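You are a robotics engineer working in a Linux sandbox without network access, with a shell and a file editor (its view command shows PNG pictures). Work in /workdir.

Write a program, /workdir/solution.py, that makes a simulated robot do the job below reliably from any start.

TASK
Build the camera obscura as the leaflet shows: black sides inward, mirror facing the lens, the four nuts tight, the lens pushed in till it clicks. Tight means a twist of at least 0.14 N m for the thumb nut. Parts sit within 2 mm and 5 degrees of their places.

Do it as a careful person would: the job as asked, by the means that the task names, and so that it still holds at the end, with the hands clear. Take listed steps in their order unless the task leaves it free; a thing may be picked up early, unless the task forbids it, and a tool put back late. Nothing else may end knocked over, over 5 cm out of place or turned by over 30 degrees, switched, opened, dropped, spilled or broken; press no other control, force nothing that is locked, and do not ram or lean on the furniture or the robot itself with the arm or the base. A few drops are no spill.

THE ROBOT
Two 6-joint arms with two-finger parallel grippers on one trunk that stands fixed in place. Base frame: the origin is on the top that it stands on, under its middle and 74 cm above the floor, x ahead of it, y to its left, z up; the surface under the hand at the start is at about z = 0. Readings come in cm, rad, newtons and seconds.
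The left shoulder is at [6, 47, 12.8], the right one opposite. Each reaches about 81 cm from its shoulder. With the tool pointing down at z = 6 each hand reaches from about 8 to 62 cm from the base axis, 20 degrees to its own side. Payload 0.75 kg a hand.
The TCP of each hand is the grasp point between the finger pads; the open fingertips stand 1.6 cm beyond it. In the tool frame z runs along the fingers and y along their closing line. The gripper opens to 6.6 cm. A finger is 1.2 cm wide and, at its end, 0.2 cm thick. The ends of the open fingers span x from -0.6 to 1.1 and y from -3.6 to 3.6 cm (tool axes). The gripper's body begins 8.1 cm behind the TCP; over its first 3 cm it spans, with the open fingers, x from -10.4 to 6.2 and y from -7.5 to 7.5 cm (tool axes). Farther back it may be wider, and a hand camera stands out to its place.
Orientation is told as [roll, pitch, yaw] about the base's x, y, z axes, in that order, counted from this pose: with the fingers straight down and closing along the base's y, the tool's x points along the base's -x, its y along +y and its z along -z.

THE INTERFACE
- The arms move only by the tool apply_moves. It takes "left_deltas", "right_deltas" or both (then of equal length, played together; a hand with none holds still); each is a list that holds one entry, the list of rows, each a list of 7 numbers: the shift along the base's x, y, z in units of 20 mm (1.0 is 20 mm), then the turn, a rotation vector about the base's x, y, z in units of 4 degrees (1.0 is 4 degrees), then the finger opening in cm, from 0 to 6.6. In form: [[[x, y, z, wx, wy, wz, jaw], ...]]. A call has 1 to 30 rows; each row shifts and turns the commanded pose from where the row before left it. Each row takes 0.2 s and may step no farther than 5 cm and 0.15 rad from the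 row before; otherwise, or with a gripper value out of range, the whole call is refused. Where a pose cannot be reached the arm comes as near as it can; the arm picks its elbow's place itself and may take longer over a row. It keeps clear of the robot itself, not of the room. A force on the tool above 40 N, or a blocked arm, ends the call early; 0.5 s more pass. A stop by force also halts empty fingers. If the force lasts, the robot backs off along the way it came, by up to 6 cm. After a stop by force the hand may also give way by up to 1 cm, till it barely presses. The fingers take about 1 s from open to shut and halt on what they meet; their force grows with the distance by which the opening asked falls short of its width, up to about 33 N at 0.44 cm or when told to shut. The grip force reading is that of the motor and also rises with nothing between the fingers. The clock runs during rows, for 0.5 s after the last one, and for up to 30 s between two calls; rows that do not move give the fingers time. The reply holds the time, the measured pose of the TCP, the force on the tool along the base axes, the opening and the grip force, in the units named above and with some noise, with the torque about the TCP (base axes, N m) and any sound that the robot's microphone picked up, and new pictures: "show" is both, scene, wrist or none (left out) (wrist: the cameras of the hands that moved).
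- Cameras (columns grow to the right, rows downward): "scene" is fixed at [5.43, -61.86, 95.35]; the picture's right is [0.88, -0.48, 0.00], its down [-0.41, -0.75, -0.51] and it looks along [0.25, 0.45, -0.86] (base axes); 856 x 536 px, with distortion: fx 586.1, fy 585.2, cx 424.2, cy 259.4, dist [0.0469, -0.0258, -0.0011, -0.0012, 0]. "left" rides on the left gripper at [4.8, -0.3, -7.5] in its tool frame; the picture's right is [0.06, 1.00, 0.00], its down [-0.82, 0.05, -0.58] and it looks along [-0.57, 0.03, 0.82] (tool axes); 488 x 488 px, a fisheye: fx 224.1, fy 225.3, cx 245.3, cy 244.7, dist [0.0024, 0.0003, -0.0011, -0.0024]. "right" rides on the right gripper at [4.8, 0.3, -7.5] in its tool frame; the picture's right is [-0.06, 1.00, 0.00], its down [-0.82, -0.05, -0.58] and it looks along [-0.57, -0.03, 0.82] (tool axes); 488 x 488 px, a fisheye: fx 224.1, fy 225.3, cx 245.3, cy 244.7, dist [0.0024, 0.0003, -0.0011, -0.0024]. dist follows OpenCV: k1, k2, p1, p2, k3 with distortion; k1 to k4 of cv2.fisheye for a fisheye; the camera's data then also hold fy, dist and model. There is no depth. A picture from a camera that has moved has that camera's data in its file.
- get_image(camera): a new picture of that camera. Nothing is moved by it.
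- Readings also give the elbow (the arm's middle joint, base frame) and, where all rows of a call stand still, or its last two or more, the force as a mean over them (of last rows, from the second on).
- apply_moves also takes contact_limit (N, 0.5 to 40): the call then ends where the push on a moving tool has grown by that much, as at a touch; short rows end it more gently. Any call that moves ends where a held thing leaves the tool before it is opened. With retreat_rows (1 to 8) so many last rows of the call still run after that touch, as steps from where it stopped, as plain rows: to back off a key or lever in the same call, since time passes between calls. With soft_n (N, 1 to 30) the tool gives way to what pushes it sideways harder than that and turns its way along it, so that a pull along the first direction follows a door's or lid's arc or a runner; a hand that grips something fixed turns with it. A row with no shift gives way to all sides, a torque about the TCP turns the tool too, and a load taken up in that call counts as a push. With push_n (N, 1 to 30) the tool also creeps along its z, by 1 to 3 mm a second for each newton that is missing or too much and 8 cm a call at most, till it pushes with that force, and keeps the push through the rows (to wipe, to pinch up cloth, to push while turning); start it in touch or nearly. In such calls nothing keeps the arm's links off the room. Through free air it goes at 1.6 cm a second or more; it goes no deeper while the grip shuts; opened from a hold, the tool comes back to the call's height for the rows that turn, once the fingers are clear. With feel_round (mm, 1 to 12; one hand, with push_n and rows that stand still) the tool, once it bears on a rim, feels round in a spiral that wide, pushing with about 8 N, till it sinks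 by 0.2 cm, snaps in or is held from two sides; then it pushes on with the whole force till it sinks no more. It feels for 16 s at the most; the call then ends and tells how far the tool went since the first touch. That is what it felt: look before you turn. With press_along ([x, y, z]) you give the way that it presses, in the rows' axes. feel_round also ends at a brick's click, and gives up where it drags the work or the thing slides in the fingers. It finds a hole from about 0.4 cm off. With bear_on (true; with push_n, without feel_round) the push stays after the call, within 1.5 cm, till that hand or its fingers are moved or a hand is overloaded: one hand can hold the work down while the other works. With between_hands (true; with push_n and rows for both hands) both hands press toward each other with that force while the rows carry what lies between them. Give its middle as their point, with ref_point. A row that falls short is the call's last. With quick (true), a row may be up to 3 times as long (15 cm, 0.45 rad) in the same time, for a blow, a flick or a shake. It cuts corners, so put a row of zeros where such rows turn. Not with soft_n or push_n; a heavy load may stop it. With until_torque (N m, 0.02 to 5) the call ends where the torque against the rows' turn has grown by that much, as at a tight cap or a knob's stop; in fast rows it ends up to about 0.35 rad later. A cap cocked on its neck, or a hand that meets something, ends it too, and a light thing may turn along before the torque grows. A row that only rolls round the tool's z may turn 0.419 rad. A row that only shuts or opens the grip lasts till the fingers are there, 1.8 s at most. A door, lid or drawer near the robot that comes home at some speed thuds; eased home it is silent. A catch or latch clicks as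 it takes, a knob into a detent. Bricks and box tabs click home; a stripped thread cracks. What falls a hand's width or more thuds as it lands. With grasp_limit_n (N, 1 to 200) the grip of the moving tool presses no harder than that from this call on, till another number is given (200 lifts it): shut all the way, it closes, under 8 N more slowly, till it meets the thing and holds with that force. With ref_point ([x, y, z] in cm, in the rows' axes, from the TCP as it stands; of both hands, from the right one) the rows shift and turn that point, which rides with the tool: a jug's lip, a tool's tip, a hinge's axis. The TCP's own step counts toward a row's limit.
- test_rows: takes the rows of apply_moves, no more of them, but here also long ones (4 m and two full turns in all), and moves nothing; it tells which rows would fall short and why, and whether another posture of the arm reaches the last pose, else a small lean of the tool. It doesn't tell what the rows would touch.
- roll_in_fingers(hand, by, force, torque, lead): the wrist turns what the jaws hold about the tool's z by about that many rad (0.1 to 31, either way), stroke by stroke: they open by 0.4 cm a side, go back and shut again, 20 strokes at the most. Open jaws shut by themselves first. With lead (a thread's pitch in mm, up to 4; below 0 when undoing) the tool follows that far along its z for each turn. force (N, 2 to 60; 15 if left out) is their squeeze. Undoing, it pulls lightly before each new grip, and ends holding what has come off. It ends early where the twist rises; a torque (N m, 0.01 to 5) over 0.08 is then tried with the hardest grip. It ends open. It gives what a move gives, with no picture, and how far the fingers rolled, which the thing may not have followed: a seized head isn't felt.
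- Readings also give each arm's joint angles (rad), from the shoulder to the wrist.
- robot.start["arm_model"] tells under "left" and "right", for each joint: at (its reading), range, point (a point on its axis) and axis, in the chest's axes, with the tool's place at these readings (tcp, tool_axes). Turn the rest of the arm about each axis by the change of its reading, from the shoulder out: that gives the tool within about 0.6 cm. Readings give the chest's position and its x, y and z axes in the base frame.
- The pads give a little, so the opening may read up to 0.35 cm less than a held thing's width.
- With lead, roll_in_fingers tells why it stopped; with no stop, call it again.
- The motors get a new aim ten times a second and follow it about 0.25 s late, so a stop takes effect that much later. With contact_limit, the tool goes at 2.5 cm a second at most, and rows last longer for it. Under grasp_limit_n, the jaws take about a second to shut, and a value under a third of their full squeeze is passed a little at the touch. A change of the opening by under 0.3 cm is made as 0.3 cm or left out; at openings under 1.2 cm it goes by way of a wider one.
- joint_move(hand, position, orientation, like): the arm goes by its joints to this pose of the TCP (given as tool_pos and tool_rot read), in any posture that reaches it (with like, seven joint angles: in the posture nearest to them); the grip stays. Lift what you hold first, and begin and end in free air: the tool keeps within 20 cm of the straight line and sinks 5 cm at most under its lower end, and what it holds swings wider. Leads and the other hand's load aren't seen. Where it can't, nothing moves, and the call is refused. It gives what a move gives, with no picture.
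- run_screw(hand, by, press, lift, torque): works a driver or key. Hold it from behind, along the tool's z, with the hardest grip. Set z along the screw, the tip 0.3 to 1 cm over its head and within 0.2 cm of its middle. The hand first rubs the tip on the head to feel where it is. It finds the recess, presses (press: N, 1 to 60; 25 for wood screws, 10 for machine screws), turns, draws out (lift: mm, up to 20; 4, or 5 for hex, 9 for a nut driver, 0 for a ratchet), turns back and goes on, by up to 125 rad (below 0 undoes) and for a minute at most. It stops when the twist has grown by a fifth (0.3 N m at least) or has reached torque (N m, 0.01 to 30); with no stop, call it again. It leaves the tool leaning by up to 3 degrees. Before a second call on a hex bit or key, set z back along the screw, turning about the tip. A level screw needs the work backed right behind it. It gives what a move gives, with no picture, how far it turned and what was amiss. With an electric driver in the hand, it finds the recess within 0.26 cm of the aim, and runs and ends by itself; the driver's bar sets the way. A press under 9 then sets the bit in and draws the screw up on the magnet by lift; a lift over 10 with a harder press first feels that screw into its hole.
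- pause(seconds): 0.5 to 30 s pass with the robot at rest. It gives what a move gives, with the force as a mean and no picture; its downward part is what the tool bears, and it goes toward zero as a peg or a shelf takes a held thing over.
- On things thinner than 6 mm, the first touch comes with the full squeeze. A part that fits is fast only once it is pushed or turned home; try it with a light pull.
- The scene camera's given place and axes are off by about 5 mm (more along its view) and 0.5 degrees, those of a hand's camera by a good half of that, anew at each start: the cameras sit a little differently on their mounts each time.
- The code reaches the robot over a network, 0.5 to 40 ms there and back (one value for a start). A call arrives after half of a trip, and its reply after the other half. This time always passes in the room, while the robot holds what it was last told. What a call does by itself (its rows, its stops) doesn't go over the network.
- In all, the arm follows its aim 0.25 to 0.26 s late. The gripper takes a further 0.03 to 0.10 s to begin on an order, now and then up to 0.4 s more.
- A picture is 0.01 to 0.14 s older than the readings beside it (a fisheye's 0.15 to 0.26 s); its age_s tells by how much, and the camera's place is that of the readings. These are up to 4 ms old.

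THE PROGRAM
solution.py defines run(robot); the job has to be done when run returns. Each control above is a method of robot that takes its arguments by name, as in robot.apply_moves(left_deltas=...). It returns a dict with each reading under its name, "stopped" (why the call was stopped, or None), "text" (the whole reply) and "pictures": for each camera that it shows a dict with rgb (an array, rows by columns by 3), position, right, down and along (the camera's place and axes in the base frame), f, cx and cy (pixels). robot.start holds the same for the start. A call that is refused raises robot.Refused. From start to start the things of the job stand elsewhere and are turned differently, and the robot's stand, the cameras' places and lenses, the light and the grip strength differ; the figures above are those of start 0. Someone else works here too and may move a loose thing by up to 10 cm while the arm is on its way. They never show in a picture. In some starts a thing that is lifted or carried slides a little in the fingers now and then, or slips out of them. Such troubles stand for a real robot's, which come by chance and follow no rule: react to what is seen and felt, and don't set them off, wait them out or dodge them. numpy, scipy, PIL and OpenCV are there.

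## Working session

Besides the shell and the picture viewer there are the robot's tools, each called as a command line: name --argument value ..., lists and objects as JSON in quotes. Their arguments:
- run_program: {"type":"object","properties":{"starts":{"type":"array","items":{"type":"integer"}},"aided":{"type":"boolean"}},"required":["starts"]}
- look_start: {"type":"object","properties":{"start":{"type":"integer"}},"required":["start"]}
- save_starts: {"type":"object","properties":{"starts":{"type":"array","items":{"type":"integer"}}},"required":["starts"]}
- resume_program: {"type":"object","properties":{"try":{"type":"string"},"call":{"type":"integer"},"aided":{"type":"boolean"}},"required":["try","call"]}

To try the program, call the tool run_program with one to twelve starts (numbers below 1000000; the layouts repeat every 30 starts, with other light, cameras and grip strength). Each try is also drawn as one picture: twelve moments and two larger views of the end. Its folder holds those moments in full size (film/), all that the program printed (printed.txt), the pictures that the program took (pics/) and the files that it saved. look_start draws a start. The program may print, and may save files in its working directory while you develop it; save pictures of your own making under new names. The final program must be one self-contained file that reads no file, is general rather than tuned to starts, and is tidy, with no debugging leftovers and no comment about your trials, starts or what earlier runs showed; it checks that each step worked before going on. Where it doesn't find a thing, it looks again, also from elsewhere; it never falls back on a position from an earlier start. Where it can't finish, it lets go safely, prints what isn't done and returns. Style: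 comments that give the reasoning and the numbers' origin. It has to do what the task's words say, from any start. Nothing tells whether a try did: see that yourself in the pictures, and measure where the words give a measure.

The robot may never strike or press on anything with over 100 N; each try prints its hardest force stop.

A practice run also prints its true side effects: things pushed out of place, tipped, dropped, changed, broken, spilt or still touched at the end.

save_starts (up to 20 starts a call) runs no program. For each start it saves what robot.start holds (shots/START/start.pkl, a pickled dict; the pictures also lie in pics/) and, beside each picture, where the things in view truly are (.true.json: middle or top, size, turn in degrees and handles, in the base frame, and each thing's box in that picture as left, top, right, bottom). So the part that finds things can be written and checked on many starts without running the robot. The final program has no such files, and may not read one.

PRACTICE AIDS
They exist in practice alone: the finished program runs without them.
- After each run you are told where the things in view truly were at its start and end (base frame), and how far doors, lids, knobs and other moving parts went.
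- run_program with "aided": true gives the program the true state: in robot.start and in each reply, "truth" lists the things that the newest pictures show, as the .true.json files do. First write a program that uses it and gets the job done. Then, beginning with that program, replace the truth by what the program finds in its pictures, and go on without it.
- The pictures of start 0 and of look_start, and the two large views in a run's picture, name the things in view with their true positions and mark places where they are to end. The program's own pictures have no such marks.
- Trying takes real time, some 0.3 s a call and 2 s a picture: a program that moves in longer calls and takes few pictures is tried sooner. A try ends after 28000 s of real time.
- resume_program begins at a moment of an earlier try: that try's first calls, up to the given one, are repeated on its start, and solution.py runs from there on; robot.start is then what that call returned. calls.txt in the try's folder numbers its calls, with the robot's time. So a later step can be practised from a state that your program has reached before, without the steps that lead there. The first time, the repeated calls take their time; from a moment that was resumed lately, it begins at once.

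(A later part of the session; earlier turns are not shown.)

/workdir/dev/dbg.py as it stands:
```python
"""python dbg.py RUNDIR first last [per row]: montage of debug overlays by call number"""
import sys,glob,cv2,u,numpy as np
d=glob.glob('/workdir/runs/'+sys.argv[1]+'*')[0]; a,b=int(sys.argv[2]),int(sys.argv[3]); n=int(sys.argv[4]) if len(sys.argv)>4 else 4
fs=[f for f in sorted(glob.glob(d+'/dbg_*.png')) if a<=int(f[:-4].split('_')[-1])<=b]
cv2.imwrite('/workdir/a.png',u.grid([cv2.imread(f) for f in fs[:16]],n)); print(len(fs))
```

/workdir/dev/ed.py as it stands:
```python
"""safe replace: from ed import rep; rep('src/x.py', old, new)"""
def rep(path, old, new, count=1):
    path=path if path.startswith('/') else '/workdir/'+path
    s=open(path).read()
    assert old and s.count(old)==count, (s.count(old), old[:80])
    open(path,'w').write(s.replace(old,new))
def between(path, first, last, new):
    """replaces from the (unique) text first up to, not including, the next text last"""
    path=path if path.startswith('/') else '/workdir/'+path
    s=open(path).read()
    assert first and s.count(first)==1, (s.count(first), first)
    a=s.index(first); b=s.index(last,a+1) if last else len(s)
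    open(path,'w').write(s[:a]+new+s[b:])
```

```bash
cd /workdir; cat runs/031_start21/log.txt | cut -c1-170 | tail -40; echo ------; cat runs/031_start24/log.txt | cut -c1-150 | grep -v "watcher slack" | head -150
```

```text
    43 mirror 0.70 0.26 0.34 0.28 0.28 mm [ 0.2 -2.8  1.2] deg [-3.  -0.3  0.1]
    44    step 1.30 h 1.57 push -3.8 off mm [1.5 0.7 0. ] deg [ 0.1 -0.3 -0.3] Fz 0.2 gap 5.3
    45    step 1.30 h 1.11 push 0.0 off mm [-0.4 -0.4  0. ] deg [ 0.  -0.3  0.4] Fz 0.9 gap 5.3
    46    step 0.95 h 1.10 push -1.0 off mm [-0.6 -0.4  0. ] deg [-0.2 -0.2 -0.1] Fz -0.1 gap 5.3
    47    step 0.65 h 0.82 push -0.3 off mm [ 1.2 -0.1  0. ] deg [-0.2 -0.7 -0.1] Fz 0.6 gap 5.3
    48    step 0.62 h 0.45 push 0.7 off mm [0.2 0.3 0. ] deg [-0.1 -0.6 -0. ] Fz 1.6 gap 5.3
    49    step 0.42 h 0.17 push -0.1 off mm [-0.1  1.   0. ] deg [-0.  -0.7  0.2] Fz 0.8 gap 5.3
    50    step 0.22 h 0.16 push -1.0 off mm [0.7 0.3 0. ] deg [-0.3 -0.9 -0. ] Fz -0.1 gap 5.3
    51    step 0.02 h 0.05 push 0.2 off mm [0.8 0.2 0. ] deg [-0.4 -1.4 -0.1] Fz 1.1 gap 5.3
  gate 0.4 dab 0 h 0.05 want [0. 0. 0.] landed [ 1.1  0.2 -0.1]
    52    step -0.15 h 0.05 push 3.5 off mm [0.  0.3 0. ] deg [-0.4 -1.4  0. ] Fz 4.4 gap 5.3
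    53 build 0.70 mm [-0.2  0.4 -0.1] deg [-0.  -0.   0.1]
      watcher slack [-1.02 -0.34  1.78] [-0.04 -0.02 -0.08]
    53 mirror 0.62 0.45 0.13 0.29 0.33 mm [ 0.1 -0.8  0.3] deg [-1.3 -0.2  0.1]
mirr r True [1] h 0.05 [-0.6  0.2  0.9] 53
    56 build 0.76 mm [0.1 0.  0.2] deg [ 0. -0. -0.]
      watcher slack [-1.31 -0.51  1.42] [-0.11 -0.02 -0.09]
    56 mirror 0.77 0.75 mm [-0.1 -1.7  0.4] deg [-1.  -0.2 -0.2]
play [ 3.  10.3  7.5  2.5  3.   3.5] [ 2.38 11.66  6.83  2.55  4.38  4.13]
[step0] call 56 t=172 cpu=50
    58 post 0.82 0.71 0.71 0.78 mm [-1.3  1.   0.4] deg [ 0.   0.  -0.2]
  take post left cost 0.0 lean 0
    61 post 0.86 0.72 0.64 0.76 mm [-0.1  0.4 -0. ] deg [-0.  -0.  -0.3]
    63 at grasp off mm [ 0.7  0.6 -0.4] deg [-0.1 -0.3 -0.1] Fz 0.2 gap 4.01
    64 shut off mm [ 0.4  1.4 -1.4] deg [-0.1 -0.3 -0.1] Fz 4.4 gap 2.13
   stop: ['stopped in row 4 (left hand): the held thing left the tool; the commanded pose is now the measured one']
Traceback (most recent call last):
  File "/workdir/dev/harness.py", line 51, in run
    try: f(robot)
         ~^^^^^^^
  File "solution.py", line 16, in run
    job.aim_at(arm,seat,T)
    ~~~~~~~~~~^^^^^^^^^^^^
  File "/workdir/src/i_hand.py", line 219, in aim_at
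    self.travel(arm, arm.angles(tool(seat.depth + 2.2)))
    ~~~~~~~~~~~^^^^^^^^^^^^^^^^^^^^^^^^^^^^^^^^^^^^^^^^^
  File "/workdir/src/f_rig.py", line 203, in travel
    raise Trouble("the " + arm.name + " arm was stopped on its way")
f_rig.Trouble: the left arm was stopped on its way

------
survey 0 33 agree 0.80 missing ['lens b']
survey 0 33 agree 0.80 missing ['lens b']
survey 1 37 agree 0.80 missing []
[survey] call 30 t=149 cpu=49
    32 mirror 0.78 mm [-0.4  0.8  0.2] deg [-0.   0.  -0.4]
  take mirror block right cost 0.0 lean 0
    34 mirror 0.88 mm [-0.3  0.1 -0.3] deg [-0.   0.  -0.1]
    36 at grasp off mm [ 0.7 -0.1 -0.6] deg [-0.1 -0.1 -0.2] Fz -3.5 gap 6.61
    37 shut off mm [ 1.   0.8 -0.5] deg [ 0.1 -0.1 -0.4] Fz 0.3 gap 5.28
    41 build 0.70 mm [-0.5 -0.2  0.6] deg [0.  0.  0.1]
    41 mirror 0.47 0.54 0.49 0.58 0.32 mm [-0.3 -1.   0.1] deg [-1.8  0.4 -0. ]
    43 build 0.69 mm [-0.1  0.3 -0. ] deg [ 0.1 -0.  -0. ]
    43 mirror 0.52 0.59 0.32 0.58 0.33 mm [-0.3 -1.4 -6.3] deg [-3.   0.6  0. ]
    44    step 0.95 h 0.98 push -5.4 off mm [ 0.2 -1.6 -0. ] deg [-0.3 -0.3  0.3] Fz -1.4 gap 5.28
    45    step 0.65 h 0.69 push 0.0 off mm [ 0.1  0.6 -0. ] deg [0.3 0.5 0.3] Fz 0.6 gap 5.28
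    46    step 0.49 h 0.58 push 0.3 off mm [ 0.4  0.2 -0. ] deg [0.2 0.6 0.1] Fz 0.9 gap 5.28
    47    step 0.29 h 0.22 push -0.8 off mm [ 0.5  0.9 -0. ] deg [-0.1  1.2 -0.1] Fz -0.2 gap 5.28
    48    step 0.09 h 0.10 push 2.6 off mm [ 1.4  0.5 -0. ] deg [ 0.4  1.1 -0.1] Fz 3.2 gap 5.28
  gate 0.4 dab 0 h 0.10 want [0. 0. 0.] landed [ 2.   0.8 -0. ]
    49    step -0.10 h 0.12 push 6.6 off mm [ 0.4 -0.1  0. ] deg [0.2 1.4 0.1] Fz 7.2 gap 5.28
    50 build 0.69 mm [-0.  -0.   0.1] deg [ 0.  -0.  -0.1]
    50 mirror 0.27 0.30 0.28 0.24 0.31 mm [ 0.2  1.  -3.3] deg [ 2.3 -0.5  0. ]
mirr r True [1] h 0.12 [ 0.2  0.4 -2.2] 50
    53 build 0.70 mm [0.8 0.1 0.2] deg [-0. -0. -0.]
    53 mirror 0.66 0.62 mm [ 1.2 -0.3  2.3] deg [-1.7 -4.9  0.3]
play [ 3.  10.3  7.5  2.5  3.   3.5] [ 3.45 10.56  7.78  2.51  3.93  4.23]
[step0] call 53 t=191 cpu=52
    55 post 0.73 0.59 0.49 0.64 mm [-0.9  0.2 -0.1] deg [-0.   0.   0.6]
  take post right cost 0.0 lean 0
    58 post 0.75 0.62 0.54 0.64 mm [-0.   0.2 -0.1] deg [-0.   0.  -0.6]
    59 at grasp off mm [-0.3  0.8 -0.4] deg [ 0.1 -0.1  0.1] Fz 2.9 gap 3.99
    60 shut off mm [-0.7  0.9 -2. ] deg [ 0.2 -0.2  0.1] Fz 8.2 gap 2.13
    64 build 0.65 mm [ 0.4 -0.1 -0.1] deg [-0.  -0.   0.1]
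    64 post 0.59 0.28 0.22 0.63 0.28 mm [-0.3 -1.4  0.6] deg [-1.1  0.2 -0. ]
    68 build 0.65 mm [-0.4  0.5 -0.3] deg [ 0. -0.  0.]
    68 post 0.63 0.34 0.26 0.55 0.32 mm [0.2 0.4 0.5] deg [ 0.6 -0.2 -0. ]
    69    step 10.50 h 10.57 push 0.0 off mm [1.  0.2 0. ] deg [-0.2 -0.2  0.2] Fz -3.7 gap 2.13
    70    step 10.15 h 10.18 push 3.1 off mm [-0.4  0.3  0. ] deg [ 0.   0.2 -0.2] Fz 2.6 gap 2.13
    71    step 9.85 h 9.86 push 0.2 off mm [ 0.6 -0.6  0. ] deg [0.  0.1 0. ] Fz 2.8 gap 2.13
    72    step 9.66 h 9.81 push -1.1 off mm [ 0.3 -0.1  0. ] deg [0.1 0.2 0.3] Fz 1.5 gap 2.13
    73    step 9.46 h 9.66 push -0.2 off mm [0.3 0.1 0. ] deg [ 0.2  0.3 -0.2] Fz 2.4 gap 2.13
    74    step 9.26 h 9.36 push -0.4 off mm [0.8 0.3 0. ] deg [ 0.2  0.3 -0.1] Fz 2.2 gap 2.13
    75    step 9.06 h 9.16 push -0.4 off mm [ 1.1 -0.4  0. ] deg [ 0.2  0.3 -0.1] Fz 2.2 gap 2.13
  gate 9.6 dab 0 h 9.16 want [0. 0.] landed [-1.1  0.4]
    76    step 8.46 h 8.42 push -0.4 off mm [ 0.4 -0.7  0. ] deg [ 0.1  0.6 -0.1] Fz 1.8 gap 2.13
    77    step 7.72 h 7.84 push 0.8 off mm [-0.1  0.4  0. ] deg [-0.1  0.2  0.4] Fz 3.4 gap 2.13
    78    step 7.14 h 7.17 push 0.5 off mm [-0.4 -0.9  0. ] deg [ 0.1  0.4 -0. ] Fz 3.3 gap 2.13
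    79    step 6.47 h 6.58 push 0.0 off mm [ 0.4 -0.7  0. ] deg [ 0.2  0.6 -0.1] Fz 3.0 gap 2.13
    80    step 5.88 h 6.01 push 0.3 off mm [0.5 0.3 0. ] deg [-0.   0.3  0. ] Fz 3.6 gap 2.13
    81    step 5.31 h 5.31 push 0.9 off mm [0.8 0.3 0. ] deg [-0.1  0.1  0. ] Fz 4.3 gap 2.13
    82    step 4.61 h 4.58 push -0.4 off mm [-0.  -0.1  0. ] deg [ 0.2  0.7 -0. ] Fz 2.9 gap 2.13
    83    step 3.88 h 3.84 push 0.0 off mm [ 0.8 -0.5  0. ] deg [ 0.  -0.   0.1] Fz 3.2 gap 2.13
    84    step 3.14 h 3.17 push 0.0 off mm [-0.4  0.3  0. ] deg [0.2 0.7 0.2] Fz 3.4 gap 2.13
    85    step 2.47 h 2.38 push 0.7 off mm [ 0.7 -0.1  0. ] deg [-0.1 -0.2 -0.2] Fz 4.1 gap 2.13
    86    step 1.68 h 1.73 push 0.0 off mm [-0.3  0.3  0. ] deg [ 0.1  0.6 -0.2] Fz 3.4 gap 2.13
    87    step 1.30 h 1.21 push -3.6 off mm [0.6 0.2 0. ] deg [ 0.  -0.1  0.1] Fz -0.2 gap 2.13
    88    step 0.95 h 0.85 push -0.9 off mm [ 0.1 -0.1 -0. ] deg [0.1 0.3 0.1] Fz 2.5 gap 2.13
    89    step 0.65 h 0.63 push 0.0 off mm [-0.4  0.4  0. ] deg [0.2 0.7 0.2] Fz 3.4 gap 2.13
    90    step 0.43 h 0.53 push -0.9 off mm [-0.5  0.2  0. ] deg [0.1 0.9 0.2] Fz 2.5 gap 2.13
    91    step 0.23 h 0.41 push 7.4 off mm [-1.2  0.2  0. ] deg [0.3 1.2 0.2] Fz 10.8 gap 2.13
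  gate 0.4 dab 0 h 0.41 want [0. 0.] landed [ 3.  -0.5]
    92    step 0.96 h 1.01 push -7.4 off mm [-0.   0.5  0. ] deg [ 0.1  0.3 -0.3] Fz -4.0 gap 2.13
    93    step 0.66 h 0.69 push 0.0 off mm [-0.1  0.   0. ] deg [0.2 0.7 0.1] Fz 2.5 gap 2.13
    94    step 0.49 h 0.57 push 0.7 off mm [-0.2  0.   0. ] deg [0.2 0.9 0.3] Fz 3.2 gap 2.13
    95    step 0.29 h 0.42 push 0.7 off mm [-0.5 -0.2 -0. ] deg [0.1 1.2 0.1] Fz 3.2 gap 2.13
    96    step 0.09 h 0.32 push 0.8 off mm [-0.9 -0.1 -0. ] deg [ 0.2  1.3 -0. ] Fz 3.3 gap 2.13
    97    step -0.11 h 0.14 push 1.8 off mm [-1.1 -0.1  0. ] deg [0.3 1.6 0.1] Fz 4.3 gap 2.13
  gate 0.4 dab 1 h 0.14 want [-0.3 -0.1] landed [2.9 0.2]
    98    step -0.06 h 0.10 push 0.7 off mm [-0.4  0.1  0. ] deg [ 0.4  1.7 -0.1] Fz 3.2 gap 2.13
    99    step -0.26 h 0.07 push 7.8 off mm [-0.6  0.2  0. ] deg [0.4 2.1 0.1] Fz 10.3 gap 2.13
   100 build 0.64 mm [-0.3  0.1 -0.9] deg [ 0.   0.  -0.3]
   100 post 0.43 0.28 0.27 0.41 0.24 mm [-1.  -4.7  0.8] deg [-3.6  0.8 -0. ]
post r True [1, 2] h 0.07 [-3.8 -0.6  2.3] 100
   103 build 0.65 mm [ 0.3  0.1 -0. ] deg [-0. -0. -0.]
   103 post 0.53 0.50 mm [ 0.8 -0.9 -0.1] deg [-0.7 -0.1 -1.2]
play [ 3.  10.3  7.5  2.5  3.   3.5] [ 2.45 10.75  8.95  2.33  4.19  2.23]
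   105 post 0.72 0.83 0.72 0.61 mm [-0.   0.4 -0. ] deg [-0.2  0.  90.1]
   106 post 0.78 0.71 0.62 0.71 mm [-0.4  0.6  0.3] deg [-0.   0.   0.7]
  take post left cost 0.0 lean 0
   108 post 0.81 0.71 0.63 0.72 mm [0.2 0.2 0.4] deg [-0.   0.  -0.4]
   113 at grasp off mm [ 0.1 -0.8  0.2] deg [ 0.2 -0.   0.3] Fz 0.0 gap 3.99
   114 shut off mm [-0.5 -0.9  0.1] deg [0.1 0.1 0.3] Fz 1.5 gap 2.13
   118 build 0.76 mm [-0.1  0.2  0.6] deg [-0.   0.   0.2]
   118 post 0.73 0.47 0.27 0.71 0.40 mm [-0.2 -0.2  0.6] deg [ 0.2  0.1 -0. ]
   122 build 0.77 mm [-0.  -0.1 -0.1] deg [0. 0. 0.]
   122 post 0.71 0.43 0.28 0.72 0.39 mm [-0.1  0.  -0.1] deg [-0.   0.1 -0. ]
   123    step 10.15 h 10.03 push 0.0 off mm [-0.6 -1.   0. ] deg [ 0.  -0.  -0.2] Fz 2.9 gap 2.13
   124    step 9.85 h 9.97 push -1.1 off mm [-0.6 -1.3  0. ] deg [-0.1 -0.1 -0.2] Fz 1.8 gap 2.13
   125    step 9.77 h 9.95 push 0.6 off mm [0.7 0.9 0. ] deg [ 0.4 -0.3  0.2] Fz 3.5 gap 2.13
   126    step 9.57 h 9.81 push 0.3 off mm [1.4 0.1 0. ] deg [ 0.4 -0.4  0.2] Fz 3.2 gap 2.13
   127    step 9.37 h 9.69 push 5.1 off mm [1.2 0.2 0. ] deg [ 0.4 -0.5  0.2] Fz 8.0 gap 2.13
  gate 9.6 dab 0 h 9.69 want [0. 0.] landed [1.2 0.2]
   128    step 10.24 h 10.46 push -7.0 off mm [ 0.7 -0.2  0. ] deg [ 0.3 -0.5 -0. ] Fz -4.1 gap 2.13
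   129    step 9.94 h 10.02 push 0.0 off mm [-0.9 -0.7  0. ] deg [ 0.2 -0.2 -0.1] Fz 3.0 gap 2.13
   130    step 9.82 h 9.64 push 0.8 off mm [-1.  -0.4  0. ] deg [ 0.1 -0.2  0.1] Fz 3.7 gap 2.13
   131    step 9.62 h 9.64 push -6.0 off mm [-1.1  0.5  0. ] deg [ 0.1 -0.3  0.1] Fz -3.0 gap 2.13
   132    step 9.42 h 9.18 push -0.5 off mm [-0.9 -0.3  0. ] deg [ 0.1 -0.2  0.1] Fz 2.4 gap 2.13
  gate 9.6 dab 1 h 9.18 want [-0.3 -0.1] landed [-0.9 -0.3]
   133    step 8.48 h 8.87 push 7.0 off mm [-0.4 -0.3  0. ] deg [ 0.2 -0.6  0. ] Fz 10.0 gap 2.13
   134    step 8.17 h 8.89 push 8.3 off mm [-0.5 -0.2  0. ] deg [ 0.5 -1.1 -0. ] Fz 11.2 gap 2.13
   135    step 8.19 h 8.80 push -1.1 off mm [-0.4  0.1  0. ] deg [ 0.7 -1.6 -0.1] Fz 1.9 gap 2.13
   136    step 8.10 h 8.11 push -5.6 off mm [-0.4  0.1  0. ] deg [ 0.2 -0.3 -0. ] Fz -2.7 gap 2.13
   137    step 7.41 h 7.52 push -0.2 off mm [-0.3  0.3  0. ] deg [ 0.2 -0.3 -0. ] Fz 2.5 gap 2.13
   138    step 6.82 h 6.97 push -1.0 off mm [-0.4  0.7  0. ] deg [ 0.3 -0.2 -0.1] Fz 1.7 gap 2.13
   139    step 6.27 h 6.25 push -1.2 off mm [-0.2 -0.3  0. ] deg [ 0.  -0.5 -0. ] Fz 1.3 gap 2.13
   140    step 5.55 h 5.48 push 0.9 off mm [-0.4 -0.5  0. ] deg [0.1 0.  0. ] Fz 3.4 gap 2.13
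   141    step 4.78 h 4.78 push 0.0 off mm [-0.4  0.5  0. ] deg [ 0.  -0.2  0. ] Fz 1.6 gap 2.13
   142    step 4.08 h 3.83 push 0.0 off mm [-0.1 -0.5  0. ] deg [ 0.  -0.5  0.2] Fz 1.6 gap 2.13
   143    step 3.13 h 3.01 push 1.7 off mm [-0.4 -0.1  0. ] deg [ 0.   0.2 -0.1] Fz 3.3 gap 2.13
   144    step 2.31 h 2.22 push -0.2 off mm [-0.6  0.3  0. ] deg [ 0.   0.  -0.1] Fz 1.4 gap 2.13
   145    step 1.52 h 1.61 push -0.3 off mm [-0.1 -0.4  0. ] deg [ 0.1 -0.4  0. ] Fz 1.3 gap 2.13
   146    step 1.30 h 1.20 push 0.2 off mm [0.1 0.2 0. ] deg [ 0.4 -0.7 -0. ] Fz 1.8 gap 2.13
   147    step 0.95 h 0.92 push -2.4 off mm [-0.3 -0.2  0. ] deg [ 0.1 -0.3 -0.1] Fz -1.0 gap 2.13
   148    step 0.65 h 0.67 push 0.4 off mm [0.2 0.1 0. ] deg [ 0.2 -0.4 -0.1] Fz 1.8 gap 2.13
   149    step 0.47 h 0.60 push -0.1 off mm [0.  0.1 0. ] deg [ 0.2 -0.4 -0.1] Fz 1.3 gap 2.13
   150    step 0.27 h 0.48 push 0.6 off mm [0.2 0.3 0. ] deg [ 0.3 -0.5 -0.1] Fz 2.0 gap 2.13
   151    step 0.07 h 0.32 push 1.5 off mm [ 0.4 -0.2  0. ] deg [ 0.3 -0.6 -0.1] Fz 2.9 gap 2.13
   152    step -0.13 h 0.09 push 4.7 off mm [ 0.7 -0.3 -0. ] deg [ 0.1 -1.   0.1] Fz 6.1 gap 2.13
  gate 0.4 dab 0 h 0.09 want [0. 0.] landed [ 1.7 -0.8]
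   153    step -0.11 h 0.08 push 5.6 off mm [ 0.3 -0.2  0. ] deg [ 0.1 -1.1  0.1] Fz 7.0 gap 2.13
   154 build 0.74 mm [-0.5  0.1  1. ] deg [-0.   0.  -0.1]
   154 post 0.66 0.63 0.29 0.65 0.37 mm [0.1 0.4 0. ] deg [ 0.4 -0.1 -0. ]
post l True [2, 1] h 0.08 [ 0.1 -0.2 -0.1] 154
   157 build 0.75 mm [ 0.  -0.3 -0.5] deg [-0.  0.  0.]
   157 post 0.79 0.77 mm [-0.   0.4  0.2] deg [ 0.1 -0.3 -0.3]
play [ 2.43 11.22  9.23  1.35  4.9   2.88] [ 2.45 10.75  8.95  2.33  4.19  2.23]
   159 post 0.70 0.57 0.73 0.83 mm [-1.1  1.5  0.3] deg [  0.1  -0.  -90.2]
   160 post 0.84 0.77 0.66 0.72 mm [ 0.5 -0.2 -0.1] deg [-0. -0. -0.]
  take post left cost 0.2 lean 15
   163 post 0.80 0.73 0.64 0.70 mm [-0.2 -0.   0.3] deg [-0.   0.   0.2]
   164 at grasp off mm [-0.8 -0.3 -1. ] deg [0.1 0.  0.3] Fz 3.6 gap 4.03
   165 shut off mm [-0.7  0.6 -2.9] deg [0.1 0.  0.3] Fz 8.2 gap 2.1
   170 build 0.69 mm [ 0.  -0.4 -0.4] deg [-0.  -0.   0.1]
   170 post 0.64 0.27 0.24 0.35 0.43 mm [0.2 1.2 1.2] deg [ 0.4  0.1 -0. ]
   172 build 0.70 mm [ 0.4 -0.3  0.2] deg [-0. -0. -0.]
   172 post 0.74 0.75 0.32 0.72 0.71 mm [-0.3 -0.3 -0. ] deg [-0.1  0.2  0. ]
   173    step 10.15 h 9.72 push 0.0 off mm [-0.6 -1.4  0. ] deg [-0.1 -0.   0.2] Fz 5.4 gap 2.1
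   174    step 9.85 h 9.74 push -7.0 off mm [-0.8 -0.8  0. ] deg [ 0.1 -0.  -0.3] Fz -1.6 gap 2.1
   175    step 9.54 h 9.75 push -2.8 off mm [0.7 1.  0. ] deg [ 0.6 -0.5  0.1] Fz 2.6 gap 2.1
   176    step 9.34 h 9.75 push 3.2 off mm [1.  1.4 0. ] deg [ 0.8 -0.7  0.4] Fz 8.6 gap 2.1
  gate 9.6 dab 0 h 9.75 want [0. 0.] landed [-1.4  1. ]
   177    step 10.30 h 10.29 push -8.8 off mm [-1.3 -0.3  0. ] deg [ 0.4 -0.3  0. ] Fz -3.4 gap 2.1
   178    step 10.00 h 9.75 push -1.6 off mm [-0.6 -0.4  0. ] deg [ 0.4 -0.4  0.2] Fz 2.2 gap 2.1
   179    step 9.55 h 9.70 push -0.8 off mm [-0.3 -0.2  0. ] deg [ 0.5 -0.5  0.2] Fz 3.0 gap 2.1
   180    step 9.35 h 9.67 push -0.1 off mm [-0.6 -0.1  0. ] deg [ 0.5 -0.6  0.2] Fz 3.7 gap 2.1
   181    step 9.15 h 9.65 push 4.3 off mm [-0.4  0.2  0. ] deg [ 0.6 -0.6  0.1] Fz 8.1 gap 2.1
  gate 9.6 dab 1 h 9.65 want [ 0.1 -0.1] landed [-0.2 -0.4]
   182    step 10.30 h 10.69 push -7.0 off mm [-0.2 -1.1  0. ] deg [ 0.3 -0.4 -0.2] Fz -3.2 gap 2.1
   183    step 10.00 h 10.40 push -1.8 off mm [ 1.3 -0.3  0. ] deg [ 0.3 -0.6  0.2] Fz 2.0 gap 2.1
   184    step 10.20 h 10.13 push -3.7 off mm [-0.1 -1.1  0. ] deg [ 0.1 -0.3  0.3] Fz 0.1 gap 2.1
```

```bash
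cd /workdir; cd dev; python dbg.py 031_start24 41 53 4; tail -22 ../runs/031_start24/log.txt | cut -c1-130
```

```text
16
   180    step 9.35 h 9.67 push -0.1 off mm [-0.6 -0.1  0. ] deg [ 0.5 -0.6  0.2] Fz 3.7 gap 2.1
   181    step 9.15 h 9.65 push 4.3 off mm [-0.4  0.2  0. ] deg [ 0.6 -0.6  0.1] Fz 8.1 gap 2.1
  gate 9.6 dab 1 h 9.65 want [ 0.1 -0.1] landed [-0.2 -0.4]
   182    step 10.30 h 10.69 push -7.0 off mm [-0.2 -1.1  0. ] deg [ 0.3 -0.4 -0.2] Fz -3.2 gap 2.1
   183    step 10.00 h 10.40 push -1.8 off mm [ 1.3 -0.3  0. ] deg [ 0.3 -0.6  0.2] Fz 2.0 gap 2.1
   184    step 10.20 h 10.13 push -3.7 off mm [-0.1 -1.1  0. ] deg [ 0.1 -0.3  0.3] Fz 0.1 gap 2.1
   185    step 10.00 h 10.05 push -1.1 off mm [ 0.4 -1.   0. ] deg [ 0.  -0.4  0.3] Fz 2.7 gap 2.1
   186    step 9.80 h 9.85 push -0.4 off mm [ 0.3 -1.1  0. ] deg [ 0.1 -0.4  0.4] Fz 3.4 gap 2.1
   187    step 9.60 h 9.72 push 5.1 off mm [ 0.1 -1.4  0. ] deg [ 0.1 -0.4  0.3] Fz 8.9 gap 2.1
  gate 9.6 dab 2 h 9.72 want [0.5 0.3] landed [1.4 0.1]
   188    step 10.30 h 10.38 push -7.1 off mm [ 0.  -0.4  0. ] deg [ 0.3 -0.4  0.3] Fz -3.3 gap 2.1
   189    step 10.00 h 9.92 push 0.0 off mm [-0.4 -0.4  0. ] deg [ 0.3 -0.4  0.3] Fz 2.6 gap 2.1
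   190    step 9.72 h 9.67 push 3.1 off mm [-0.  0.  0.] deg [ 0.4 -0.4 -0. ] Fz 5.7 gap 2.1
   191    step 9.52 h 9.52 push 0.9 off mm [-0.   0.6  0. ] deg [ 0.5 -0.5 -0.2] Fz 3.5 gap 2.1
   192    step 9.32 h 9.26 push -1.1 off mm [-0.1  0.2  0. ] deg [ 0.5 -0.5 -0.2] Fz 1.5 gap 2.1
  gate 9.6 dab 3 h 9.26 want [-0.1  0.4] landed [-0.2 -0.1]
   193    step 8.56 h 8.90 push -1.0 off mm [-0.2  1.1  0. ] deg [ 0.2 -0.4 -0.2] Fz 1.6 gap 2.1
   194    step 8.20 h 8.91 push 10.0 off mm [0.1 1.2 0. ] deg [ 0.6 -1.   0.1] Fz 12.6 gap 2.1
   195 build 0.69 mm [-0.2  0.5 -0.1] deg [-0. -0.  0.]
      watcher slack [-0.74 -0.47  0.25] [-0.11  0.01  0.01]
   195 post 0.74 0.68 0.38 0.62 0.65 mm [0.1 1.  0.2] deg [ 0.9 -0.1 -0. ]
post l False [4] h 8.91 [-1.5 -0.5 89.4] 195
```

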